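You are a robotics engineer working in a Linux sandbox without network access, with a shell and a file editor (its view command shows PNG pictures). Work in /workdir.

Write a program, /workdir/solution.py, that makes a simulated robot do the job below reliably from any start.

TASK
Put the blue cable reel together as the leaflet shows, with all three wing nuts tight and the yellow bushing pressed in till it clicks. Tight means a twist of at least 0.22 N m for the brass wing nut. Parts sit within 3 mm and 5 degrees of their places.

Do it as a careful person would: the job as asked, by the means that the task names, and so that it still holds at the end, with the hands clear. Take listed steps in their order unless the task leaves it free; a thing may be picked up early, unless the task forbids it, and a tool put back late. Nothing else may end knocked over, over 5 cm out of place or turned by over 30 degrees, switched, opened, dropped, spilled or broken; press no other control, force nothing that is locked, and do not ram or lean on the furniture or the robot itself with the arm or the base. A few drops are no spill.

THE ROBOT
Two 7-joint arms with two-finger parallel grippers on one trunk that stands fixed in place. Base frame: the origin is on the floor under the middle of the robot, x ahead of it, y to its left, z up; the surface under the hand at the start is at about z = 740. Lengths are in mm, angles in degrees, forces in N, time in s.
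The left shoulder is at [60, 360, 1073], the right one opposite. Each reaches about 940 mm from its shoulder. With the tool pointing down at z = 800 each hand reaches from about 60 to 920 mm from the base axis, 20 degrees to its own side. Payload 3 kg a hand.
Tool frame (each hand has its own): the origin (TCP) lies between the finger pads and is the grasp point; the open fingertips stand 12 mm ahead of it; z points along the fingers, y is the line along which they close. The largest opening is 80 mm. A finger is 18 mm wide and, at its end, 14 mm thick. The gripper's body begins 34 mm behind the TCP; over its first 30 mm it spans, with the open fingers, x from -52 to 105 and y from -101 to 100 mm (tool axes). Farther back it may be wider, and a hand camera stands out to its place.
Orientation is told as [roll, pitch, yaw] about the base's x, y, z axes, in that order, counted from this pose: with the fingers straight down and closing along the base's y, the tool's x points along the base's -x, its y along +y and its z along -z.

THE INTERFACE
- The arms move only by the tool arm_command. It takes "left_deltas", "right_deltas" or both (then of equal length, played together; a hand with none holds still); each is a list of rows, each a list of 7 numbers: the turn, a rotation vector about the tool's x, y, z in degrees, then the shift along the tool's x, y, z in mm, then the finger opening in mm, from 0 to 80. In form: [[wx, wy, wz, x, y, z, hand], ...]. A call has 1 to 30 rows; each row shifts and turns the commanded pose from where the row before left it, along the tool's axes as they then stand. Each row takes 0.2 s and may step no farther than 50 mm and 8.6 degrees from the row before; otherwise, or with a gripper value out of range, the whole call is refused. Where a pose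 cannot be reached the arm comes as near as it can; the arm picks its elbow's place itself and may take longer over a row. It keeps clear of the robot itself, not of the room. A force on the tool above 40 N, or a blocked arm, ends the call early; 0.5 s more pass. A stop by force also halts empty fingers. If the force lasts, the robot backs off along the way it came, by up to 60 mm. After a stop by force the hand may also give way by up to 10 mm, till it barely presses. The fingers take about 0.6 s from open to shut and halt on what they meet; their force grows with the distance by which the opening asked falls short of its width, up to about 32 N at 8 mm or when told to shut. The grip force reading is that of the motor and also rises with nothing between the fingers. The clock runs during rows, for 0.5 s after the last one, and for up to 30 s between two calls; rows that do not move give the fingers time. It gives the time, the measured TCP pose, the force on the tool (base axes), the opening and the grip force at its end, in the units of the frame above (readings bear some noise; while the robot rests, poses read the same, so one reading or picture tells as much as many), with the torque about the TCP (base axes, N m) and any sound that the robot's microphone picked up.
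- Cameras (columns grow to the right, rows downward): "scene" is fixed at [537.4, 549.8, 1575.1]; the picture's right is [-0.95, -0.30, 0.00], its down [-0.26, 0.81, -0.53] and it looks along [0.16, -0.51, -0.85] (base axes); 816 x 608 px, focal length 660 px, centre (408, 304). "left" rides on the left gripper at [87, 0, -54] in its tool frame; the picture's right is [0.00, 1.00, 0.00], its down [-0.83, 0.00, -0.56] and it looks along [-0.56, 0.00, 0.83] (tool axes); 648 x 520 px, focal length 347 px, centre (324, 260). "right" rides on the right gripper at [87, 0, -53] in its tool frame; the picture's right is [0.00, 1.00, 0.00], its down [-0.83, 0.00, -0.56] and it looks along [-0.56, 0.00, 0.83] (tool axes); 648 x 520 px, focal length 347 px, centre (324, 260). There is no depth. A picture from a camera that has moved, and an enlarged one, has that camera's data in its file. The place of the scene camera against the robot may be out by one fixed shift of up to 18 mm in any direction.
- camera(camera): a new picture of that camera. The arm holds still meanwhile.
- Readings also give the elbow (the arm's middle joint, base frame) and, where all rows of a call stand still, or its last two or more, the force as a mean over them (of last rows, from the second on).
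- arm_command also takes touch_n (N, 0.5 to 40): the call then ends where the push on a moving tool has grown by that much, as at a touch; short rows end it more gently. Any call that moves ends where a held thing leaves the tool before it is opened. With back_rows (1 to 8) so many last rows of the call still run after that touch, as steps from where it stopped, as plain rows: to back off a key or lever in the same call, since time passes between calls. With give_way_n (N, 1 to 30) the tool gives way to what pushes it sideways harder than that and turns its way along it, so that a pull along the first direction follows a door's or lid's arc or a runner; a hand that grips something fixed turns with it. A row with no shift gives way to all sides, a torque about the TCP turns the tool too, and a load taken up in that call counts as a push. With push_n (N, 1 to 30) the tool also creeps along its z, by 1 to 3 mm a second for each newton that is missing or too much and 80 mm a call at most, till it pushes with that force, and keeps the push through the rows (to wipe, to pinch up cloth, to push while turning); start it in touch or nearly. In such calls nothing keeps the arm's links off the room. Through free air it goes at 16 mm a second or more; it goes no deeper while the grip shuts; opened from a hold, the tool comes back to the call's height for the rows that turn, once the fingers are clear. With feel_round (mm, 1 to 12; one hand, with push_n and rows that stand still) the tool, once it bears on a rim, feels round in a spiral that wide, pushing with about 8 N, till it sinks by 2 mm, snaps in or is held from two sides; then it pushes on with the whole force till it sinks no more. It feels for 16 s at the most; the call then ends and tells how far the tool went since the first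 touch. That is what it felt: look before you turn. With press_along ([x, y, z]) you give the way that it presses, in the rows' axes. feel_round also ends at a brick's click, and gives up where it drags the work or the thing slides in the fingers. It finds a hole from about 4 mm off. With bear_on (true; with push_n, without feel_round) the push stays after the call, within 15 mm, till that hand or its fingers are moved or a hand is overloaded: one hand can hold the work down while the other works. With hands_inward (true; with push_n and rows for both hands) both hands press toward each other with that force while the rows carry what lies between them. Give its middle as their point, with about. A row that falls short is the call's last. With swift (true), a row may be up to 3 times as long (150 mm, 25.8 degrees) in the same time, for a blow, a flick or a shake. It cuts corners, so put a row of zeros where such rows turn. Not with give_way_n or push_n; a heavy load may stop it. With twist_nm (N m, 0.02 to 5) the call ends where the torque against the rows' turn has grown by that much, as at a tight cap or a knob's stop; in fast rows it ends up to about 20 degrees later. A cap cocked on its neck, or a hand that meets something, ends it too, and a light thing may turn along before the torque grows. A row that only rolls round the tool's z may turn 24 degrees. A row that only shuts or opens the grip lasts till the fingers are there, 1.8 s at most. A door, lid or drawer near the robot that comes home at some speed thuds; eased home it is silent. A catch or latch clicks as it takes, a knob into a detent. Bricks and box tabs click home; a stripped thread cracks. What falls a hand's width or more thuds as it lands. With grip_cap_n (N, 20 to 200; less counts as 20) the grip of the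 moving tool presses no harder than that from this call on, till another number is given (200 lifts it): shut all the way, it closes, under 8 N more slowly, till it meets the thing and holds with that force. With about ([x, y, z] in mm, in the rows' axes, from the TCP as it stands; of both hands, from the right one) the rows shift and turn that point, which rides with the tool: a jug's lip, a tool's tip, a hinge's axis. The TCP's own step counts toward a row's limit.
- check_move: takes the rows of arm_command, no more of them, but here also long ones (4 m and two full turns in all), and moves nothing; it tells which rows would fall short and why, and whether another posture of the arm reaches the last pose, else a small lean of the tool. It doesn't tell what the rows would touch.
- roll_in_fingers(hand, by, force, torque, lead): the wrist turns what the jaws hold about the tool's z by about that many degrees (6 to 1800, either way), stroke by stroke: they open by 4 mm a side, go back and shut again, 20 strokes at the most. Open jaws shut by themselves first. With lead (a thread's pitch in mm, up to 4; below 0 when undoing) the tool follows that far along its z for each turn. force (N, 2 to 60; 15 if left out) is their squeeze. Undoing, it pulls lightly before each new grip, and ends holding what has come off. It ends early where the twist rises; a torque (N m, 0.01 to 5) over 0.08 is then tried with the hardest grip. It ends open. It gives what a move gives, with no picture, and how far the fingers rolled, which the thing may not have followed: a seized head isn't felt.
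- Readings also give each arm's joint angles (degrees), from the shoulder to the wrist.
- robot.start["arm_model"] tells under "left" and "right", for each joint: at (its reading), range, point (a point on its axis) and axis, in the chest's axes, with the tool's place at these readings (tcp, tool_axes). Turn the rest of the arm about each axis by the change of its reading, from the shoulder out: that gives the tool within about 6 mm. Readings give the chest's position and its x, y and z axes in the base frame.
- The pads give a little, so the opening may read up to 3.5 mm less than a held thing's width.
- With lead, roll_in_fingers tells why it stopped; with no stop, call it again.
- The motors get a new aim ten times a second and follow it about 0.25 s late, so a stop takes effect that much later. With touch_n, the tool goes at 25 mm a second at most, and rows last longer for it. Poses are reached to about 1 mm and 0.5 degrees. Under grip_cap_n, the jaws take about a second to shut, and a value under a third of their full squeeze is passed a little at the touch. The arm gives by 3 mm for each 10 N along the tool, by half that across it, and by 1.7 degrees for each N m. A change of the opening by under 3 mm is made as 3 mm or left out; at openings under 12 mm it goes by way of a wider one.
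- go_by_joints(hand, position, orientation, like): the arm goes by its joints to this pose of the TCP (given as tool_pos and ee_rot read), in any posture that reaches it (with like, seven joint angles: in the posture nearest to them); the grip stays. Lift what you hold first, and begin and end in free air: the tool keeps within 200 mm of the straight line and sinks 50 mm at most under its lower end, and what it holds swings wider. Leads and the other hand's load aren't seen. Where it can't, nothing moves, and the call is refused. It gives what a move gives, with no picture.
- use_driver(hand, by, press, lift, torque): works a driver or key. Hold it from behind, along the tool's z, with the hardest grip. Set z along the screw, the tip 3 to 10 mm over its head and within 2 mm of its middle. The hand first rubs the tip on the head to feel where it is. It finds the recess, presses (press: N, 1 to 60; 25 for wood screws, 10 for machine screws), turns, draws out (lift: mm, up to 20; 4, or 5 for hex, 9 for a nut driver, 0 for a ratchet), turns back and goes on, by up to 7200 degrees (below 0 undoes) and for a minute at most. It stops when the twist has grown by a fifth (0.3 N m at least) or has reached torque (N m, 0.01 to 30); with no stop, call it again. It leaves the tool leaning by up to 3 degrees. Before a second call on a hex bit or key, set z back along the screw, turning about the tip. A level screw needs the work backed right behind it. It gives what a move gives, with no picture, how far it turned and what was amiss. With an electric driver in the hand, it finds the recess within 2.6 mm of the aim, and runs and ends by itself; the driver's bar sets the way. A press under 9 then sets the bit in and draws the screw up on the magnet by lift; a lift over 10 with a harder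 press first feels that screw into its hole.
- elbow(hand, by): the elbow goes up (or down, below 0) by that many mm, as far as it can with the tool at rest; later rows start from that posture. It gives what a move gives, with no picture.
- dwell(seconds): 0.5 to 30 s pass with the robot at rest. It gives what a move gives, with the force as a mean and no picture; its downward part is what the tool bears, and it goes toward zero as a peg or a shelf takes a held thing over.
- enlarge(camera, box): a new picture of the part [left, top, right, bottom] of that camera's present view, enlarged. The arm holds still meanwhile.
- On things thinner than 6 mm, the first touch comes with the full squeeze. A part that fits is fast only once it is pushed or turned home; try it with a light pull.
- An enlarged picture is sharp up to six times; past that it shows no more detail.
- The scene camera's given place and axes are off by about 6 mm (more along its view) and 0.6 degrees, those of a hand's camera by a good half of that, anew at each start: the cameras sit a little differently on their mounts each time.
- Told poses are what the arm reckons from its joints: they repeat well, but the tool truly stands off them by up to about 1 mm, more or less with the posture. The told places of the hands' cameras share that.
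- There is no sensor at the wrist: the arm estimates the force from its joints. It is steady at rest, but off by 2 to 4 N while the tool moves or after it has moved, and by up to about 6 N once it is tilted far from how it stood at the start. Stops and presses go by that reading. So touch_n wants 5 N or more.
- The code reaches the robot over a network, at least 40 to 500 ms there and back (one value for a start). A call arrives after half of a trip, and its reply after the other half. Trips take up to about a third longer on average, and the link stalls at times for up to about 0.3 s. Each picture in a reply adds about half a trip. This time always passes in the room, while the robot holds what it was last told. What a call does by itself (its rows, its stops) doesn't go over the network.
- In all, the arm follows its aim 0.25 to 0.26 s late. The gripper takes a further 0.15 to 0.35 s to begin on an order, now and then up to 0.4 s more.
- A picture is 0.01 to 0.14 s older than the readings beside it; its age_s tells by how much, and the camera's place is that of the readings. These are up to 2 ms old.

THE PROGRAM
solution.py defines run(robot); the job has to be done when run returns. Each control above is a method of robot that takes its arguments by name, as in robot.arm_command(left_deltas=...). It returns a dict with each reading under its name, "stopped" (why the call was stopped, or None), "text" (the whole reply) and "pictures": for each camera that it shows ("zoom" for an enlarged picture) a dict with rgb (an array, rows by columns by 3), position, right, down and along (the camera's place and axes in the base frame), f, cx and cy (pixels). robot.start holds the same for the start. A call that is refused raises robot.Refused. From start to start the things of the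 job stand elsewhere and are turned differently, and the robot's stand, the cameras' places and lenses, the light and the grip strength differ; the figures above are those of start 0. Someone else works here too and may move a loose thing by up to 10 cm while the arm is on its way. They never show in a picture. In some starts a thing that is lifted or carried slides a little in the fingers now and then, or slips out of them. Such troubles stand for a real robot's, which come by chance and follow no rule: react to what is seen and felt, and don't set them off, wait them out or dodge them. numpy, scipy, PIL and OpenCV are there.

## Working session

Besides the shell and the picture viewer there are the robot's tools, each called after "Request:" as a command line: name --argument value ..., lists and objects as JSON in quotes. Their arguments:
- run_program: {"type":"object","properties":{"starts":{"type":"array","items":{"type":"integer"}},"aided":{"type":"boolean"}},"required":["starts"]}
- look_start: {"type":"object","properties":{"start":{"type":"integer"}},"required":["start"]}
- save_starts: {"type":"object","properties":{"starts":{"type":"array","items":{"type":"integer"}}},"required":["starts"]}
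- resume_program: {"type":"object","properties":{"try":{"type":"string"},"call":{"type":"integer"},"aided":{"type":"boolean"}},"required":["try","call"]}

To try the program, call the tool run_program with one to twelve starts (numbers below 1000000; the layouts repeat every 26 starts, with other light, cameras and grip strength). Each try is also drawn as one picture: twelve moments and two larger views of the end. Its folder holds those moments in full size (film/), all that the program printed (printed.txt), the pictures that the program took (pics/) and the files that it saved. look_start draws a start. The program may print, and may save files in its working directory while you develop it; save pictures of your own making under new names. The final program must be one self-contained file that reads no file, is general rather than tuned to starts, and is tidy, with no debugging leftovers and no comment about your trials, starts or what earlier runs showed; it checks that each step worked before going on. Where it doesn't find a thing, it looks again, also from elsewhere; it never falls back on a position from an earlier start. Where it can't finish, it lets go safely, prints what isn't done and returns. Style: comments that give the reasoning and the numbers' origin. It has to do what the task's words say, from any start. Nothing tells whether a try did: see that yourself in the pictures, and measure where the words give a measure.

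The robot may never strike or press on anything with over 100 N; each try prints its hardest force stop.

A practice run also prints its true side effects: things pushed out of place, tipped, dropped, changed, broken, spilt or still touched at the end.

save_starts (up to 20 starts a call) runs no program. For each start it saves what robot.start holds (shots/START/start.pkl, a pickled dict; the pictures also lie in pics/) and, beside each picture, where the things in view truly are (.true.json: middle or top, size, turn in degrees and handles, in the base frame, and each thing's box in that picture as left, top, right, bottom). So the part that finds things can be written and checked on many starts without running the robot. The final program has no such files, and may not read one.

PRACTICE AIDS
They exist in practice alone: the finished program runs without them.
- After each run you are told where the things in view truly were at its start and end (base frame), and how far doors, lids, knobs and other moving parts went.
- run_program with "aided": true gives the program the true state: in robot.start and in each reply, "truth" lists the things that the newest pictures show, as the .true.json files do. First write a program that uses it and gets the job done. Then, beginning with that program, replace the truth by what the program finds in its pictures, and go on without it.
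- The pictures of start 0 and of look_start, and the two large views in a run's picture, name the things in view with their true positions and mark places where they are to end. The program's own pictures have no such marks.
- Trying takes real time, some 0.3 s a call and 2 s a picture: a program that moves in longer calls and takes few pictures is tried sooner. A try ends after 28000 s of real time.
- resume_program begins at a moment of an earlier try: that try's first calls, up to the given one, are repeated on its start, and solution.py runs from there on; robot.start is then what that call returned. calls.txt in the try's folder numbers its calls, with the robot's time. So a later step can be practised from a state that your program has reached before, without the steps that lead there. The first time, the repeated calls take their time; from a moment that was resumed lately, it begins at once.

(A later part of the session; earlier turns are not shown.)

```bash
cd /workdir; cat src/d_arm.py; sed -n 1,200p src/e_job.py
```

```text
# ---------------------------------------------------------------- moving

CRUISE = 930.0      # TCP height at which the empty hand clears the finished reel by 40 mm
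REACH = 800.0       # level reach from a shoulder with the fingers down, from the task's figures


def hand_pose(place, yaw, lean=np.zeros(3)):
    """The tool pointing down at a yaw, then leaned by a level rotation vector. The camera looks along the yaw."""
    return nudge(*place, *lean) @ nudge(rz=yaw) @ DOWN


def yaw_and_lean(tool):
    """The inverse of hand_pose."""
    axis = np.cross(UP, -tool[:3, 2])
    lean = axis / (norm(axis) + 1e-12) * tilt(tool)
    return heading((nudge(0, 0, 0, *-lean) @ tool @ DOWN)[:3, 0]), lean


def is_clear(tool, opening, obstacles, margin=4.0):
    """Whether the hand, and the room behind it, is clear of the table and the obstacles."""
    return (apply(tool, under_hand(opening))[:, 2].min() > TABLE + 0.9
            and not any(in_hand(apply(inv(tool) @ pose, cloud(part)), opening, margin).any()
                        for part, pose in obstacles if apart(pose, tool) < part.radius + 220))


def fell_short(reply):
    return reply["stopped"] or "out of reach" in reply["text"]


class Relief:
    """The height of the tallest obstacle within a margin of each place, on a 2 mm grid."""

    def __init__(self, obstacles, margin=6):
        self.heights = np.full(np.diff(REGION, axis=0)[0] // 2, TABLE, np.float32)
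        for part, pose in obstacles:
            points = apply(pose, cloud(part))
            np.maximum.at(self.heights, self.cells(points), points[:, 2])
        self.heights = cv2.dilate(self.heights, cv2.getStructuringElement(cv2.MORPH_ELLIPSE, (margin + 1, margin + 1)))

    def cells(self, points):
        return tuple(np.clip((points[..., k] - REGION[0, k]) / 2, 0, size - 1).astype(int)
                     for k, size in enumerate(self.heights.shape))

    def lift(self, points):
        """How far these points have to be raised to pass over everything."""
        return (self.heights[self.cells(points)] - points[..., 2]).max()


class Arm:
    def __init__(self, robot, side):
        self.robot, self.side = robot, side
        self.outward = 1 if side == "left" else -1
        self.shoulder = nudge(60, 360 * self.outward, 1073)
        self.mount = np.eye(4)              # the camera's true place against its told one
        self.doubt = 4.0                    # how far that may be out, until it is calibrated
        self.grip = 80.0
        self.thing = self.hold = None       # what is in the fingers, and how it was taken
        self.held = None                    # its pose in the tool's frame
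        self.clicked = False                # whether something was heard to snap in during its moves
        self.note(robot.start)
        self.aim = self.pose                # where the next row starts from
        self.lens = apply(inv(self.pose), np.array(robot.start["pictures"][side]["position"]))

    def note(self, reply):
        self.pose = nudge(*reply[self.side + "_tool_pos"])
        self.pose[:3, :3] = Rotation.from_euler("xyz", reply[self.side + "_ee_rot"], degrees=True).as_matrix()
        self.pose = self.pose @ DOWN
        self.width = reply[self.side + "_grip_width"]
        self.squeeze = reply[self.side + "_grasp_force"]
        self.twist = reply[self.side + "_ft_torque"][2]
        self.joints = reply[self.side + "_joint angles"]

    def downward(self):
        """Straight down, in the tool's axes."""
        return (-self.pose[2, :3]).tolist()

    def wrist(self, tool):
        """The last joint's angle from the middle of its range: it follows the yaw less the arm's bearing."""
        bearing = heading(tool[:3, 3] - self.shoulder[:3, 3])
        return wrap(yaw_and_lean(tool)[0] - bearing + 45 * self.outward)

    def stretch(self, tool):
        """How far a pose is beyond reach: the wrist lies 210 mm behind the TCP and 88 mm to any side."""
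        x, y, z = apply(inv(tool), self.shoulder[:3, 3])
        return np.hypot(np.hypot(x, y) - 88, z + 210) - (REACH - 86)

    def path(self, start, goal, step=45.0, turn=8.0, count=None):
        """Poses on a straight line, turning the way round that avoids the wrist's stop."""
        (yaw, lean), (goal_yaw, goal_lean) = yaw_and_lean(start), yaw_and_lean(goal)
        swing = self.wrist(goal) - self.wrist(start)
        swing += wrap(goal_yaw - yaw - swing)
        shift = goal[:3, 3] - start[:3, 3]
        count = count or int(max(norm(shift) / step, np.hypot(swing, norm(goal_lean - lean)) / turn) - 1e-6) + 1
        return [hand_pose(start[:3, 3] + shift * part, yaw + swing * part, lean + (goal_lean - lean) * part)
                for part in np.arange(1, count + 1) / count]

    def through(self, goals, step, turn):
        return [pose for start, goal in zip([self.aim, *goals], goals) for pose in self.path(start, goal, step, turn)]

    def rows(self, poses):
        steps = [inv(a) @ b for a, b in zip([self.aim] + poses, poses)]
        return [[*np.round([*turn_of(step), *step[:3, 3]], 4).tolist(), float(self.grip)] for step in steps]

    def command(self, rows, **options):
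        """Plays rows; the reply's text covers all the calls that this takes."""
        text = ""
        for first in range(0, len(rows), 30):
            try:
                reply = self.robot.arm_command(**{self.side + "_deltas": rows[first:first + 30]}, **options)
            except self.robot.Refused as refusal:
                self.aim = self.pose
                raise Stuck(f"a move was refused ({refusal})") from refusal
            self.note(reply)
            self.clicked |= bool(re.search("heard:.*(snap|click)", reply["text"]))
            text += reply["text"]
            if fell_short(reply):
                break
        return {**reply, "text": text}

    def move(self, *goals, grip=None, step=45.0, turn=8.0, rest=0, **options):
        """Straight moves through the goals, followed by rest rows. Returns the robot's reply."""
        goals = goals or [self.aim]
        goal = goals[-1]
        self.grip = self.grip if grip is None else grip
        way = inv(self.aim) @ goal
        reply = self.command(self.rows(self.through(goals, step, turn) + [goal] * rest), **options)
        miss = inv(goal) @ self.pose
        if fell_short(reply) or "push_n" in options:
            self.aim = self.pose
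        elif norm(way[:3, 3]) > 3 or norm(turn_of(way)) > 3:
            # Part of the miss is lasting, more so after a long way; the next move makes up for that part.
            self.aim = goal @ nudge(*miss[:3, 3] * (0.8 if norm(way[:3, 3]) > 60 else 0.35), *0.3 * turn_of(miss))
        else:
            self.aim = goal
        if self.thing:
            self.thing.pose = self.pose @ self.held
            if self.width < 1.5 or "left the tool" in reply["text"]:
                lost, self.thing = self.thing, None
                raise Astray(lost)
        return reply

    def expect(self, goal, reply):
        """Checks that a move through free air has arrived."""
        miss = inv(goal) @ self.pose
        # After a push of 10 N the robot's own aim lies 7 mm from ours, which one move does not make up.
        if norm(miss[:3, 3]) > (6 if fell_short(reply) else 14) or norm(turn_of(miss)) > 4:
            reason = reply["stopped"] or "out of reach"
            raise Stuck(f"the {self.side} hand did not get to {goal[:3, 3].round()} ({reason})")

    def go(self, *goals, **options):
        self.expect(goals[-1], self.move(*goals, **options))

    def straighten(self):
        """Goes aside by its joints into the plain posture, with no roll in the upper arm or the forearm."""
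        # On such a way the tool may sink by 50 mm, and swing.
        self.move(at_height(self.aim, 1040))
        try:
            self.note(self.robot.go_by_joints(hand=self.side, position=[480, 400 * self.outward, 1040],
                                              orientation=[0, 0, 0], like=[0, -20, 0, 144, 0, 55, 0]))
        except self.robot.Refused as refusal:
            raise Stuck(f"a change of posture was refused ({refusal})") from refusal
        self.aim = self.pose

    def rise(self, z=CRUISE):
        """Straight up, except that a stretched arm has to draw in a little on the way."""
        if self.pose[2, 3] < z - 3:
            goal = at_height(self.aim, z)
            self.go(nudge(*unit(heading((self.shoulder - goal)[:3, 3])) * max(self.stretch(goal), 0)) @ goal)

    def travel(self, goal, grip=None):
        """Up, across and down, so that the hand passes over everything on the table."""
        # A leaning hand's body hangs lower than its fingers, and so may what it holds.
        z = CRUISE + 1.5 * max(tilt(goal), tilt(self.aim), 20) - 30 + 45 * bool(self.thing)
        self.rise(z)
        aloft = at_height(goal, max(z, goal[2, 3]))
        reply = self.move(aloft, grip=grip, rest=1)
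        # From move to move the posture drifts, the upper arm's roll above all, until a joint is at its end.
        if not self.thing and (abs(self.joints[2]) > 45 or "at its end" in reply["text"]):
            self.straighten()
            reply = self.move(aloft, rest=1)
        self.expect(aloft, reply)
        if goal[2, 3] < z:
            self.go(goal, rest=1)

    def carry(self, goal, obstacles):
        """Takes what is held to a pose, round tall things rather than over them, and no higher than need be."""
        # A part may slide by 10 mm in the fingers. The upper flange also sags and sways on its collar.
        aside, above = (24, 20) if self.thing.part is UpperFlange else (8, 16)
        start, end, relief = self.aim, goal @ inv(self.held), Relief(obstacles, aside)
        load = apply(self.held, cloud(self.thing.part)[:800])
        # A leaning hand also has to get its wrist past things.
        hand = under_hand(self.width, 260 if max(tilt(start), tilt(end)) > 18 else 35)
        turning = [start] + self.path(start, end, count=24)
        shapes = np.array([np.vstack([load, hand]) @ pose[:3, :3].T for pose in turning])
        ground = TABLE - shapes[:, :len(load), 2].min()

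        def height(a, b, shapes):
            return relief.lift(np.linspace([*a[:2, 3], 0], [*b[:2, 3], 0], len(shapes))[:, None] + shapes) + above

        def detours(pose, shape):
            # Only over the strip of the table that the job is known to stand on.
            xs = 600, 800, start[0, 3], end[0, 3]
            vias = [nudge(*length * unit(angle + heading(pose[:3, 0]))) @ pose
                    for length in (45, 100, 160, 220) for angle in around(12)]
            return [(via, height(pose, via, np.array([shape] * 16))) for via in [pose] + vias
                    if min(xs) <= via[0, 3] <= max(xs) and self.stretch(via) <= max(self.stretch(pose), -15)]

        def route(out, back, middle):
            """The corners of three level legs, and their cost: length, weighted by height."""
            heights = np.maximum.accumulate([start[2, 3], out[1], middle, max(back[1], end[2, 3])])
            corners = list(map(at_height, (start, out[0], out[0], back[0], back[0], end), heights[1:].repeat(2)))
            points = np.array([pose[:3, 3] for pose in (start, *corners, end)])
            weights = (points[1:, 2] + points[:-1, 2]) / 2 - ground + 20
            return norm(np.diff(points, axis=0), axis=1) @ weights, corners

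        best, least = None, np.inf
        pairs = itertools.product(detours(start, shapes[0]), detours(end, shapes[-1]))
        for bound, out, back in sorted(((route(*pair, 0)[0], *pair) for pair in pairs), key=lambda item: item[0]):
            if bound >= least:
                break
            cost, corners = route(out, back, height(out[0], back[0], shapes))
            if cost < least:
                best, least = corners, cost
        # Each rise ends with a row at rest, or the arm would cut the corner.
        self.go(*[best[k] for k in (0, 0, 1, 2, 2, 3, 4, 4, 5)], step=20, turn=7)

    def press(self, depth):
        """Aims that much further down, whatever is in the way. Returns whether the robot has stopped by itself."""
        goal = nudge(z=-depth) @ self.aim
        reply = self.command(self.rows([goal, goal]))
        self.aim = self.pose if reply["stopped"] else goal
        return bool(reply["stopped"])

    def reaches(self, *goals):
        """Whether the hand can go through these poses in turn, clear of the robot itself."""
        rows = self.rows(self.through(goals, 400, 75))[:30]
        return "fall short" not in self.robot.check_move(**{self.side + "_deltas": rows})["text"]

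        self.thing = None
        self.move(grip=opening, rest=2)

    def look(self):
        return View(self.robot.camera(camera=self.side)["pictures"][self.side], self)

    def within_reach(self, tool, slack=30):
        """The pose, drawn in towards the shoulder if need be."""
        offset = (tool - self.shoulder)[:2, 3]
        return nudge(*offset * min((REACH - slack) / norm(offset) - 1, 0)) @ tool

    def park(self):
        self.travel(hand_pose((480, 400 * self.outward, 1000), 0))


# ---------------------------------------------------------------- ways to hold the parts

# pose: the tool in the part's frame; cost: how much worse than the plain hold; opening: to come
# with; width: what the gripper reads when it has the part.
Hold = collections.namedtuple("Hold", "pose cost opening width")

# Near the top, so that the fingertips stay over the neighbours that the part is set between.
PLAIN = {Tube: Hold(hand_pose(83 * UP, 0), 0, 56, 31.8),
         Stave: Hold(hand_pose(92 * UP, 90), 0, 30, 7.2),
         UpperFlange: Hold(hand_pose(29.5 * UP, 0), 0, 70, 44.8),
         Nut: Hold(hand_pose(15.5 * UP, 0), 0, 30, 13.6),
         Bushing: Hold(hand_pose(26 * UP, 0), 0, 64, 39.0)}


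def fitting_holds(part):
    """The holds from above in which a part can go into its place."""
    plain = PLAIN[part]
    if part is Stave:
        # Off the middle, or leaning along or across the wall, the hand gets to the back of the comb too.
        choices = itertools.product((-90, 90), (0, -10, 10), (0, -8, 8, -15, 15), (0, -3, 3, -6, 6))
        return [plain._replace(pose=about(Stave.axis, offset) @ nudge(*plain.pose[:3, 3], ry=across)
                               @ nudge(rz=yaw) @ DOWN @ nudge(ry=along),
                               cost=3 * abs(offset) + 6 * abs(along) + 20 * abs(across))
                for yaw, offset, along, across in choices]
    if part is Nut:
        # The pads hold the hub; the wings fit between them up to 30 degrees askew.
        return [plain._replace(pose=nudge(rz=yaw + askew) @ plain.pose, cost=10 * abs(askew))
                for yaw in (0, 180) for askew in (0, -18, 18)]
    return [plain._replace(pose=nudge(rz=yaw) @ plain.pose) for yaw in around(12)]


def pinches(part):
    """The lines along which the pads can close on a part: middle, yaw, opening and width."""
    sizes = PLAIN[part].opening, PLAIN[part].width
    if part is Stave:
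        # From edge to edge, allowing for the 7 degrees by which it rocks on its back, or across the wall.
        return ([((-5.4, 0, z), yaw, 80, 70.0) for z in (84, 66, 48) for yaw in (0, 7, -7, 180, 187, 173)]
                + [(apply(about(Stave.axis, offset), 88 * UP), offset + yaw, 22, sizes[1])
                   for offset in (0, -18, 18) for yaw in (-90, 90)])
    if part is Nut:
        # By the hub, or from one wing's tip to the other's; that also askew, for a nut that rests on one wing.
        return ([(5 * UP, yaw, *sizes) for yaw in (0, 180, 20, 160, 200, 340)]
                + [(14 * UP, yaw + roll, 46, 33 - abs(roll) / 20) for yaw in (90, 270)
                   for roll in (0, -Nut.on_wing, Nut.on_wing)])
    heights, count = {Tube: ((80, 55), 12), UpperFlange: ((29.5,), 12), Bushing: ((16,), 24)}[part]
    return [(z * UP, yaw, *sizes) for z in heights for yaw in around(count)]


@functools.lru_cache(None)
def all_holds(part):
    """Also the holds from the side, for a part that lies, leans, is hemmed in or is far off."""
    small = part.height < 25
    swings = 0, *np.outer((21, 38, 53, 70, 90, 112, 135, 160, 180)[:9 if small else 5], (-1, 1)).flat
    choices = itertools.product(pinches(part), (0, 3, 5, 7, 8, 10, 12, 14), (0, -5, 5) if small else (0,), swings)
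    holds = [Hold(hand_pose(middle, yaw) @ nudge(ry=swing) @ nudge(x=aside, z=-back),
                  50 + abs(swing) + 5 * (back + abs(aside)), opening, width)
             for (middle, yaw, opening, width), back, aside, swing in choices]

    def bites(hold):
        """Whether the open hand clears the part, whose whole width lies at least 1.5 mm within the pads' rims."""
        points = apply(inv(hold.pose), skin(part)[0][::5])
        x, y, z = points.T
        between = y[(abs(x) < 7.5) & (z > -8) & (z < FINGERTIP - 1.5)]
        return len(between) and np.ptp(between) > hold.width - 1.5 and not in_hand(points, hold.opening, 0.5).any()

    holds = fitting_holds(part) + list(filter(bites, holds))
    return holds + [hold._replace(pose=end_for_end(part) @ hold.pose) for hold in holds if part in (Stave, Tube)]


def rests(part):
    """Attitudes in which a part can be let go, the best first: standing, else lying level.

    By their centres of mass, the small parts right themselves from a tilt of up to 45 degrees.
    """
    for angle in {Nut: (0, 20, 33, Nut.on_side), Bushing: (0, 20, 33, 75), UpperFlange: (0,)}.get(part, (0, 90)):
        turns = [nudge(rx=tip) if part is Nut else nudge(ry=tip) for tip in {angle, -angle}]
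        turns += [end_for_end(part)] * (part in (Stave, Tube) and angle == 0)
        # The fingertips may come down 3 mm before the part does.
        yield angle, [nudge(*-middle_of(part, turn)[:2], 3 - lowest(part, turn)) @ turn for turn in turns]


def squared(held, hold):
    """A part's pose in the tool's frame once the pads have turned it flat to them and centred it."""
    normal = held[:3, :3] @ unit(heading(hold.pose[:3, 1]))
    held = nudge(0, 0, 0, *np.degrees(np.cross(normal, (0, 1, 0)))) @ held
    return nudge(y=-apply(held, hold.pose[:3, 3])[1]) @ held


def approach(part, hold):
    """How far back along its fingers the hand has to start, for the tips to be 6 mm short of the part."""
    points = apply(inv(hold.pose), cloud(part))
    return FINGERTIP + 6 - points[abs(points[:, 0]) < 24, 2].min()


# ---------------------------------------------------------------- turning a wing nut

class Winding:
    """Turns a nut clockwise on its rod, whose thread has a pitch of 1 mm and is 6 mm long.

    Angles count clockwise from the hand's yaw at the start of a stroke.
    """
    STIFFNESS = 0.003       # N m a degree past the seat, measured with the wrist
    TIGHT = 0.3             # the task's 0.22 N m, and a margin for the reading

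    def __init__(self, arm, nut, first):
        self.arm, self.nut, self.first = arm, nut, first
        self.rod, self.height = nut.pose[:2, 3], nut.pose[2, 3] - DECK
        self.wings = (first - heading(nut.pose[:3, 0]) + 30) % 180 - 30
        self.past = 0.0     # how far it is beyond its seat

    def over(self, angle, lift=0.0):
        """The hand's pose: its fingertips follow the hub down, and stay 5 mm over the flange."""
        return hand_pose((*self.rod, DECK + 17 + max(self.height, 2) + lift), self.first - angle)

    def wind_back(self, angle, to, lift=0.0):
        """Lifted 18 mm, the fingertips pass over the wings. Only rows that do nothing but roll may turn fast."""
        arm, over = self.arm, self.over
        arm.move(*arm.path(arm.aim, over(angle, lift)), over(angle, 18), over(to, 18), over(to, 7), over(to, lift),
                 turn=22)
        if (arm.pose - over(to, lift))[2, 3] > 3.5:
            raise Astray(self.nut)

    def run_down(self):
        """Spins a nut that has had its first half turn down to its seat.

        The fingers stand astride the hub and push the wings, which lag 38 degrees behind. At the
        seat the wings start to press the jaws apart.
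        """
        arm, angle, self.height = self.arm, 180, 5.5
        arm.set_grip(22)
        arm.go(self.over(angle), grip=18)
        while arm.squeeze < 3 and self.height > 0:
            self.wind_back(angle - 20, 0)
            # Near the seat the strokes are cut short, or the whole reel would turn along.
            for angle in (210,) if self.height > 1 else (70, 140, 210):
                arm.move(self.over(angle), turn=22)
                if arm.squeeze >= 3:
                    break
            self.height -= 0.5
        self.wings = angle - 38
        arm.set_grip(24)

    def take_up(self):
        """Comes back to a nut that was left on its rod. It may be nearly tight, so the first stroke is short."""
        self.arm.travel(self.over(self.wings + 25, 18), grip=24)
        self.wind_back(self.wings + 25, self.wings + 25)
        self.past = 130

    def tighten(self):
        """Turns on with the jaws shut on the hub. Returns whether the nut is tight.

        The pads' rims drive the wings, which now lag by 31 degrees. The aim is 160 degrees past the
        seat, for twice the twist asked for.
        """
        arm, stalls, tight = self.arm, 0, False
        for _ in range(40):
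            if self.wings > 150:
                self.wind_back(self.wings + 25, self.wings - 155, -2)
                self.wings, self.height = self.wings - 180, max(self.height - 0.5, 0)
            arm.go(self.over(self.wings + 25, -2))
            arm.set_grip(0)
            if abs(arm.width - PLAIN[Nut].width) > 2.5:
                break
            # From about 1.5 N m on the wings would pry the jaws apart.
            end = min(self.wings + max(160 - self.past, 30), 179)
            stopped = arm.move(self.over(end + 31, -2), turn=6, twist_nm=1.0)["stopped"]
            gain = max((self.first - yaw_and_lean(arm.pose)[0] + 60) % 360 - 60 - 31 - self.wings, 0)
            # The wrist's friction falsifies the twist reading by up to 0.25 N m, but not its drop on letting go.
            loaded = arm.twist
            arm.set_grip(24)
            twist = loaded - arm.twist
            # Too little twist for the angle shows that the seat came later than was thought.
            self.wings, self.past = self.wings + gain, min(self.past + gain, 70 + max(twist, 0) / self.STIFFNESS)
            # A nut can catch on the flange, which a new grip mostly gets past; five stalls are its end.
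            stalls += bool(stopped and gain < 10)
            if tight := twist > self.TIGHT and (self.past > 145 or stalls >= 5):
                break
        arm.set_grip(24)
        arm.rise()
        self.nut.pose = upright(self.rod, DECK + self.height, self.first - self.wings)
        return tight


# ---------------------------------------------------------------- the job

# The least share of a part's edges that has to be met in a picture: more than chance edges of the
# table and of other parts give, and less than a dim or blurred picture leaves.
SURE = {LowerFlange: 0.55, UpperFlange: 0.65, ClosedReel: 0.5, Tube: 0.6, Stave: 0.62, Nut: 0.45, Bushing: 0.5,
        Rod: 0.6, Comb: 0.65}
# The same for a part in any attitude, in several pictures at once.
FOUND = {UpperFlange: 0.7, Tube: 0.66, Stave: 0.7, Nut: 0.55, Bushing: 0.6}

# Seats in the lower flange's frame, measured on parts pushed into place.
SEATS = {Tube: [nudge(z=17, rz=yaw) for yaw in around(12)],
         Stave: [nudge(z=8, rz=yaw) @ nudge(*-Stave.axis) for yaw in around(6) + 30],
         UpperFlange: [nudge(z=96, rz=yaw) for yaw in around(3)],
         Nut: [nudge(*rod[:2], DECK - TABLE) for rod in LowerFlange.rods],
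         Bushing: [nudge(z=115, rz=yaw) for yaw in around(12)]}
```

```bash
cd /workdir; sed -n 200,600p src/e_job.py
```

```text
class Thing:
    def __init__(self, part, pose):
        self.part, self.pose = part, pose
        self.misses = 0     # how many grips in a row have failed


class Assembly:
    def __init__(self, robot):
        self.left, self.right = self.arms = Arm(robot, "left"), Arm(robot, "right")
        self.reel = None        # pose of the lower flange
        self.fitted = []        # (part, pose in the lower flange's frame) of all that is in place
        self.loose = []         # the things on the table
        self.busy = None        # the thing that was worked on last
        self.stave_side = 0     # the sign of the comb's y
        self.knack = collections.defaultdict(lambda: np.zeros(2))   # by kind, the shift with which parts go in

    # ---- what is where

    def arm_on(self, side):
        """The hand on the side with that sign of y, with the other one out of its way."""
        arm, other = self.arms if side > 0 else self.arms[::-1]
        if other.pose[1, 3] * other.outward < 390 or other.pose[2, 3] < 990:
            other.park()
        return arm

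    def inner_arm(self):
        """The hand that is nearer to the middle, and so has the shorter way to the reel."""
        return self.arm_on(-self.left.pose[1, 3] - self.right.pose[1, 3])

    def on_reel(self):
        return [(part, self.reel @ pose) for part, pose in self.fitted]

    def obstacles(self, but=None):
        return ([(LowerFlange, self.reel)] + self.on_reel()
                + [(thing.part, thing.pose) for thing in self.loose if thing is not but])

    def things(self, part):
        return [thing for thing in self.loose if thing.part is part]

    def riders(self):
        """The loose things on top of the closed reel."""
        return [thing for thing in self.loose if thing.pose[2, 3] > DECK - 5]

    def seats(self, part):
        return [pose for kind, pose in self.fitted if kind is part]

    def free_seats(self, part, also_taken=()):
        taken = [*self.seats(part), *also_taken]
        return [seat for seat in SEATS[part] if all(apart(seat, other) > 30 for other in taken)]

    @staticmethod
    def look_round(arm, place, yaws=(0, -80), back=120, z=1015):
        """Pictures of the table round a place. Yaw 0 sees it from the robot's side, -90 from the arm's own."""
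        views = []
        for yaw in np.multiply(yaws, arm.outward):
            arm.travel(arm.within_reach(hand_pose((*(place - back * unit(yaw)[:2]), z), yaw), 60), grip=80)
            views.append(arm.look())
        return views

    @staticmethod
    def detect(part, views, count):
        """Up to count standing parts of a kind, the surest first."""
        floor = TABLE + 8 * (part is Stave)     # the comb's base is 8 mm thick
        found = []
        finder = yellow_spots if part in (Nut, Bushing) else scan
        guesses = distinct([guess for view in views for guess in finder(part, view, floor, min(count + 2, 5))], 10)
        for guess in guesses:
            # Each picture is fitted on its own, as the cameras need not be calibrated yet. From
            # afar a model is too small to tell anything.
            near = [view for view in views if apart(view.pose, guess) < SIGHT + 1.5 * (part.radius - Nut.radius)
                    and len(view.visible_edges(part, guess)) > 40]
            near.sort(key=lambda view: apart(view.pose, guess))
            pose, share = max((locate(part, view, guess, 13, 9 if part is Stave else 180) for view in near[:3]),
                              key=lambda result: result[1], default=(None, 0))
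            # The best of several pictures is held to a higher mark.
            if share > SURE[part] + 0.13:
                found.append((pose, share))
                if part is Stave:
                    # The staves are as brown as the table, but each one tells where its neighbours stand.
                    guesses[:] = distinct(guesses + [pose @ nudge(*step) for step in Comb.steps], 10)
        return distinct([pose for pose, _ in sorted(found, key=lambda item: -item[1])], part.radius)[:count]

    def survey(self):
        """Finds all parts, looking from more places for as long as one is missing."""
        wanted = {LowerFlange: 1, UpperFlange: 1, Tube: 1, Stave: 6, Nut: 3, Bushing: 1}
        found = {part: [] for part in wanted}
        views = []
        # The middle of each hand's share of the table, then its inner and its outer part.
        for x, y in ((710, 230), (780, 120), (720, 350)):
            for side in (-1, 1):
                views += self.look_round(self.arm_on(side), np.array([x, side * y]))
            found = {part: found[part] if len(found[part]) == count else self.detect(part, views, count)
                     for part, count in wanted.items()}
            missing = [part.name for part, count in wanted.items() if len(found[part]) < count]
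            if not missing:
                break
        else:
            raise Stuck("could not find every " + ", ".join(missing))
        self.reel = found.pop(LowerFlange)[0]
        self.loose = [Thing(part, pose) for part, poses in found.items() for pose in poses]
        middle = np.mean(found[Stave], 0)
        self.loose.append(Thing(Comb, upright(middle[:3, 3], TABLE, heading(middle[:3, 0]))))
        self.stave_side = np.sign(middle[1, 3])

    def guesses(self, thing, views, centre):
        """Poses that the thing might have, in any attitude, within some 140 mm of a place."""
        part, others = thing.part, self.obstacles(thing)
        if part is UpperFlange:
            # It is too broad to rest other than nearly level: low down, or on the staves or rods.
            return [locate(part, view, guess, 10)[0] for view in views[:2] for floor in (0, 12, 100, 114)
                    for guess in scan(part, view, TABLE + floor, 2) if floor < 50 or apart(guess, self.reel) < 100]
        if part in (Nut, Bushing):
            spots = [spot for floor in (TABLE, DECK)
                     for spot in distinct([spot for view in views for spot in yellow_spots(part, view, floor, 6)], 12)
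                     if (floor == DECK) == (apart(spot, self.reel) < 120) and apart(spot, nudge(*centre)) < 200
                     and all(apart(spot, pose) > 15 for kind, pose in others if kind in (Nut, Bushing))]
            return [pose for spot in spots for pose in hunt(part, views, spot[None, :3, 3], 10, [], spot)]
        # A stave or the tube may also lie on a flange or the comb.
        places = grid(120, 40) + (*centre, TABLE)
        relief = Relief([item for item in others if item[0] in (LowerFlange, UpperFlange, Comb)])
        raised = places + np.outer(np.minimum(relief.heights[relief.cells(places)] - TABLE, 16), UP)
        known = [pose for kind, pose in others if kind is part]
        return hunt(part, views, np.unique(np.vstack([places, raised]), axis=0), 20, known, thing.pose)

    def find_again(self, thing):
        """Looks for a thing that is not where it was: there first, then all round. It may have fallen over."""
        part, others = thing.part, self.obstacles(thing)
        known = [pose for kind, pose in others if kind is part]
        centres = [thing.pose[:2, 3] + shift for shift in ((0, 0), (0, 0), *170 * unit(around(6) + 30)[:, :2])]
        glimpses = []
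        while centres:
            centre = np.clip(centres.pop(0), (620, -450), (840, 450))
            views = self.look_round(self.arm_on(centre[1]), centre, (40, -35, -110, -185), 55, 970)
            near = [item for item in others if apart(item[1], nudge(*centre)) < 330 and item[0] is not Comb]
            fits = [fit_all(part, views, settled(part, guess), near) for guess in self.guesses(thing, views, centre)]
            for pose, share in sorted(fits, key=lambda item: -item[1] - 0.03 * item[0][2, 2]):
                # Others of its kind may have been pushed a little, as with the comb.
                if share < FOUND[part] or any(alike(part, pose, other, 15) for other in known):
                    continue
                if is_confirmed(part, views, pose, near):
                    thing.pose = settled(part, pose)
                    self.see_comb(views, thing, near)
                    return
                if len(glimpses) < 3 and all(apart(pose, other) > 40 for other in glimpses):
                    glimpses.append(pose)
                    centres.insert(0, pose[:2, 3])
        raise Stuck(f"lost the {part.name}")

    def see_comb(self, views, thing, others):
        """Updates the comb's pose if the thing is near it: the comb is light, and may have been pushed."""
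        comb, others = self.things(Comb)[0], others + [(thing.part, thing.pose)]
        if apart(comb.pose, thing.pose) < 230:
            view = max(views, key=lambda view: len(view.visible_edges(Comb, comb.pose, others)))
            pose, share = max((locate(Comb, view, comb.pose, span, 15, others) for span in (12, 40, 80)),
                              key=lambda result: result[1])
            if share > SURE[Comb]:
                comb.pose = pose

    def top_flange(self):
        """The flange by which the reel is seen from above, and its pose in the reel's frame."""
        return (ClosedReel, self.seats(UpperFlange)[0]) if self.seats(UpperFlange) else (LowerFlange, np.eye(4))

    def see_reel(self, view, close=False):
        """Updates the reel's pose from a picture. False if it is not about where it was.

        From close by too little of it is seen to search for it; then it is only trimmed.
        """
        part, local = self.top_flange()
        others = ([item for item in self.on_reel() if item[0] is not UpperFlange]
                  + [(thing.part, thing.pose) for thing in self.loose if apart(thing.pose, self.reel) < 170])
        if close:
            # The upper flange has 1 mm of play on the rods, and it is its own collar that takes the bushing.
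            model = UpperFlange if part is ClosedReel else part
            pose, share = fit(model, view, self.reel @ local, (0.5, 0.5, 0.3, 0, 0, 0.1), others)
        else:
            pose, share = locate(part, view, self.reel @ local, 12, 60 if part is ClosedReel else 15, others)
        if share > SURE[part]:
            self.reel = at_height(pose @ inv(local), TABLE)
        return share > SURE[part] - 0.2 * close

    def look_at_reel(self, arm, yaw=0.0, z=975.0):
        """Finds the reel anew from above, also if it has been moved."""
        for _ in range(3):
            arm.travel(arm.within_reach(hand_pose((*(self.reel[:3, 3] - 40 * unit(yaw))[:2], z), yaw)))
            view = arm.look()
            if self.see_reel(view):
                return view
            part, local = self.top_flange()
            for guess in scan(part, view, TABLE + local[2, 3], 2):
                if apart(guess, self.reel) < 200:
                    yaw_before = heading((self.reel @ local)[:3, 0])
                    pose = locate(part, view, guess @ nudge(rz=yaw_before), 12)[0]
                    self.reel = at_height(pose @ inv(local), TABLE)
                    break
            z += 25
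        raise Stuck("lost sight of the reel")

    def check_reel(self, arm):
        """Looks whether the parts on top are within the task's 3 mm and 5 degrees; any other is loose again."""
        doubtful = self.fitted[-1:] if self.seats(UpperFlange) else self.fitted
        for yaw in (0, -70 * arm.outward, -140 * arm.outward):
            view = self.look_at_reel(arm, yaw)
            doubtful = [item for item in doubtful if not self.is_seated(view, *item)]
            if not doubtful:
                return
        self.fitted = [item for item in self.fitted if all(item is not other for other in doubtful)]
        strays = [Thing(part, self.reel @ seat) for part, seat in doubtful]
        self.loose += strays
        for thing in strays:
            self.busy = thing
            self.find_again(thing)

    def is_seated(self, view, part, seat):
        part, goal = ClosedReel if part is UpperFlange else part, self.reel @ seat
        others = [item for item in self.on_reel() if apart(item[1], goal) > 1]
        pose, share = fit(part, view, goal, (2, 2, 2, 1.5, 1.5, 2 if part.symmetry else 0), others)
        miss = inv(goal) @ pose
        return share > SURE[part] and norm(miss[:3, 3]) < 3 and norm(turn_of(miss)) < 4

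    # ---- getting ready

    def best_place(self, cramped=None):
        """Where the reel is in reach of both hands and leaves the most room round the other parts.

        To give a cramped part all the room that it needs, it may leave one hand's reach.
        """
        # From the rim, for the hand's body beside them. The standing bushing can be taken at any yaw.
        room = {Nut: 115, Bushing: 115 if cramped else 75}
        aloft = self.riders() + [arm.thing for arm in self.arms]
        things = [thing for thing in self.loose if thing not in aloft]
        outlines = [footprint(thing.part, thing.pose) for thing in things]

        def cost(place):
            # The farthest wing nut stands some 40 mm beyond the middle.
            total = sum(3 * max(apart(place, arm.shoulder) - (REACH - 50), 0) for arm in self.arms)
            way = np.linspace(self.reel[:2, 3], place[:2, 3], 6)
            for thing, points in zip(things, outlines):
                gaps = norm(points[:, None] - way, axis=2).min(0) - LowerFlange.radius
                total += 50 * max(min(15, gaps[0] - 2) - gaps.min(), 0)
                lack = max(room.get(thing.part, -100) - apart(place, thing.pose) + LowerFlange.radius, 0)
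                total += lack * (5 if thing is cramped else 0.5)
            return total + 0.1 * apart(place, self.reel)

        # No nearer than x = 670, where the arms still have room to work side by side.
        ys = range(-180, 181, 6) if cramped else range(-60, 81, 6)
        return min((upright((x, y), TABLE) for x in range(670, 810, 6) for y in ys), key=cost)

    def rod_turn(self):
        """The least turn after which no rod of the closed reel points at the robot or away from it.

        Opposite such a rod, the hand that has to hold the reel would be out of its reach.
        """
        return wrap(30 - heading(self.reel[:3, 0]), 60) if self.seats(UpperFlange) else 0.0

    def is_badly_placed(self):
        if not self.seats(UpperFlange):
            return apart(self.best_place(), self.reel) > 30
        return (abs(self.rod_turn()) > 12 or self.reel[0, 3] < 650
                or any(apart(self.reel, arm.shoulder) > REACH - 30 for arm in self.arms))

    def reel_hold(self, arm, shift):
        """The hand's pose and opening for sliding the reel.

        The closed reel is taken by its collar. The open one is taken by the rod that leads in the
        shift: drawn by that, the flange follows without turning.
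        """
        if self.seats(UpperFlange):
            place, heights, yaws, opening = self.reel[:3, 3], (127, 130), around(12), 56
        else:
            # By the rod's very end the hand stays over the staves.
            place = max(apply(self.reel, LowerFlange.rods), key=lambda rod: rod @ shift)
            heights, yaws, opening = (100, 119), heading(place - self.reel[:3, 3]) + around(2), 24
        bearing = heading(place - arm.shoulder[:3, 3])
        # Leaning back, the hand reaches further.
        for lean, z in itertools.product((0, 20, 35), heights):
            tools = [hand_pose(place + z * UP, yaw, lean * unit(bearing - 90))
                     for yaw in (bearing + around(2) if lean else yaws)]
            for tool in sorted(tools, key=lambda tool: abs(arm.wrist(tool))):
                if (arm.stretch(tool) < 8 and is_clear(tool, opening, self.obstacles(), 1.5)
                        and arm.reaches(nudge(z=50) @ tool, tool, nudge(*shift) @ tool)):
                    return tool, opening
        return None, None

    def follow_hand(self, arm, start):
        """Updates the reel's pose after the hand has moved it from that pose on."""
        moved = arm.pose @ inv(start) @ self.reel
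        self.reel = upright(moved[:3, 3], TABLE, heading(moved[:3, 0]))

    def slide_reel(self, cramped=None):
        """Slides the reel to its best place, as far as that can be done."""
        closed = bool(self.seats(UpperFlange))
        arm = self.arm_on((self.reel + self.best_place(cramped))[1, 3] if closed else self.stave_side)
        riders = [(thing, inv(self.reel) @ thing.pose) for thing in self.riders()]
        self.look_at_reel(arm)
        for _ in range(4):
            shift, turn = (self.best_place(cramped) - self.reel)[:3, 3], self.rod_turn()
            tool, opening = self.reel_hold(arm, shift) if norm(shift) > 12 or abs(turn) > 8 else (None, None)
            if tool is None:
                break
            arm.travel(nudge(z=50) @ tool, grip=opening)
            before = self.reel
            if self.see_reel(arm.look(), close=closed):
                tool = self.reel @ inv(before) @ tool
                arm.go(nudge(z=50) @ tool)
                if not arm.move(tool, step=8, touch_n=8)["stopped"]:
                    arm.set_grip(0)
                    if arm.width > 3:
                        arm.move(nudge(*shift) @ about(tool[:3, 3], turn) @ arm.aim, step=8, turn=4, touch_n=12)
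                        self.follow_hand(arm, tool)
                    arm.set_grip(opening)
            self.look_at_reel(arm)
            for thing, pose in riders:
                thing.pose = self.reel @ pose

    def calibrate_camera(self, side):
        arm = self.arm_on(side)
        # From all round and from several heights, the mount's error and the flange's place can be told apart.
        stations = (55, 950), (-25, 975), (-110, 930), (-190, 960)
        views = [self.look_at_reel(arm, yaw * arm.outward, z) for yaw, z in stations]
        self.reel, share = calibrate(views, self.reel)
        if share < SURE[LowerFlange]:
            raise Stuck(f"the {arm.side} camera's pictures do not agree")

    def get_ready(self):
        self.survey()
        # The first calibration is for gripping a rod. The later ones are finer, as the reel is then nearer.
        self.calibrate_camera(self.stave_side)
        self.slide_reel()
        self.calibrate_camera(-self.stave_side)
        self.calibrate_camera(self.stave_side)

    # ---- taking a part

    def choose_hold(self, arm, thing, holds, targets):
        """The best hold that is clear and in reach where the thing is and at one of the targets, and that target."""
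        obstacles = self.obstacles(thing)

        def strain(tool):
            stretch, wrist = arm.stretch(tool), abs(arm.wrist(tool))
            if stretch > 8 or wrist > 170 or tool[2, 2] > -0.05:
                return np.inf
            return 10 * max(stretch + 8, 0) + wrist / 5 + 5 * max(wrist - 145, 0)

        @functools.lru_cache(None)
        def can_take(index):
            hold = holds[index]
            tool = thing.pose @ hold.pose
            hover = tool @ nudge(z=-approach(thing.part, hold) - 12)
            way = [nudge(z=z) @ pose for z in (0, 40, 80) for pose in (tool, hover)]
            return (all(is_clear(pose, hold.opening, obstacles) for pose in way)
                    and arm.reaches(at_height(hover, CRUISE), hover, tool))

        ranked = []
        for index, hold in enumerate(holds):
            tool = thing.pose @ hold.pose
            if is_clear(tool, hold.opening, ()) and (first := hold.cost + strain(tool)) < np.inf:
                ranked += [(first + strain(target @ hold.pose), index, target) for target in targets]
        tries = 0
        for cost, index, target in sorted(ranked, key=lambda item: item[0]):
            if cost == np.inf or tries == 25:
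                break
            hold = holds[index]
            if is_clear(target @ hold.pose, hold.width + 10, obstacles, 1) and can_take(index):
                tools = [pose @ hold.pose for pose in (thing.pose, target)]
                if arm.reaches(*[at_height(tool, z) for tool in tools for z in (CRUISE, tool[2, 3], CRUISE)]):
                    return hold, target
                tries += 1
        return None, None

    def grip(self, arm, thing, hold):
        """Looks closely, grips the thing and lifts it off."""
        part, back = thing.part, approach(thing.part, hold)
        thing.misses += 1
        arm.travel(thing.pose @ hold.pose @ nudge(z=-back - 12), grip=hold.opening)
        view, pose = arm.look(), thing.pose
        if pose[2, 2] > 0.9995:
            pose, share = locate(part, view, pose, 12, 16)
            if part is Stave:       # it may lean in the comb
                pose, share = fit(part, view, pose, (1, 1, 0.3, 0.3, 1.5, 2))
        else:
            pose, share = fit(part, view, pose, (1, 1, 0.3, 0.3, 0.3, 1), frame=nudge(*middle_of(part, pose)))
        tool = pose @ hold.pose
        if share < SURE[part] or not is_clear(nudge(z=1) @ tool, hold.opening, self.obstacles(thing), 1):
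            raise Astray(thing)
        thing.pose = pose
        # Pads that lean across a stave tip it. The hand stands aside, so that the foot does not shove the comb.
        tool = nudge(*0.7 * (pose - tool @ squared(inv(tool) @ pose, hold))[:2, 3]) @ tool
        arm.go(tool @ nudge(z=-back))
        # A low thing that lies is taken as deep as can be: with the fingertips on its floor.
        room = apply(tool, under_hand(hold.opening))[:, 2].min() - apply(pose, cloud(part))[:, 2].min()
        sink = room + 5 if pose[2, 2] < 0.9 and 0 < room < 3.5 else 0
        arm.move(tool, nudge(z=-sink) @ tool, step=5, touch_n=6 if sink else 8)
        if norm((arm.pose - tool)[:3, 3]) < 3 + sink:
            arm.set_grip(0)
            # The pads give by up to 3.5 mm.
            if abs(arm.width - hold.width) < 3.5:
                arm.thing, arm.hold, arm.held = thing, hold, squared(inv(arm.pose) @ pose, hold)
                arm.go(nudge(z=6) @ arm.aim, step=3)
                thing.misses = 0
                return
```

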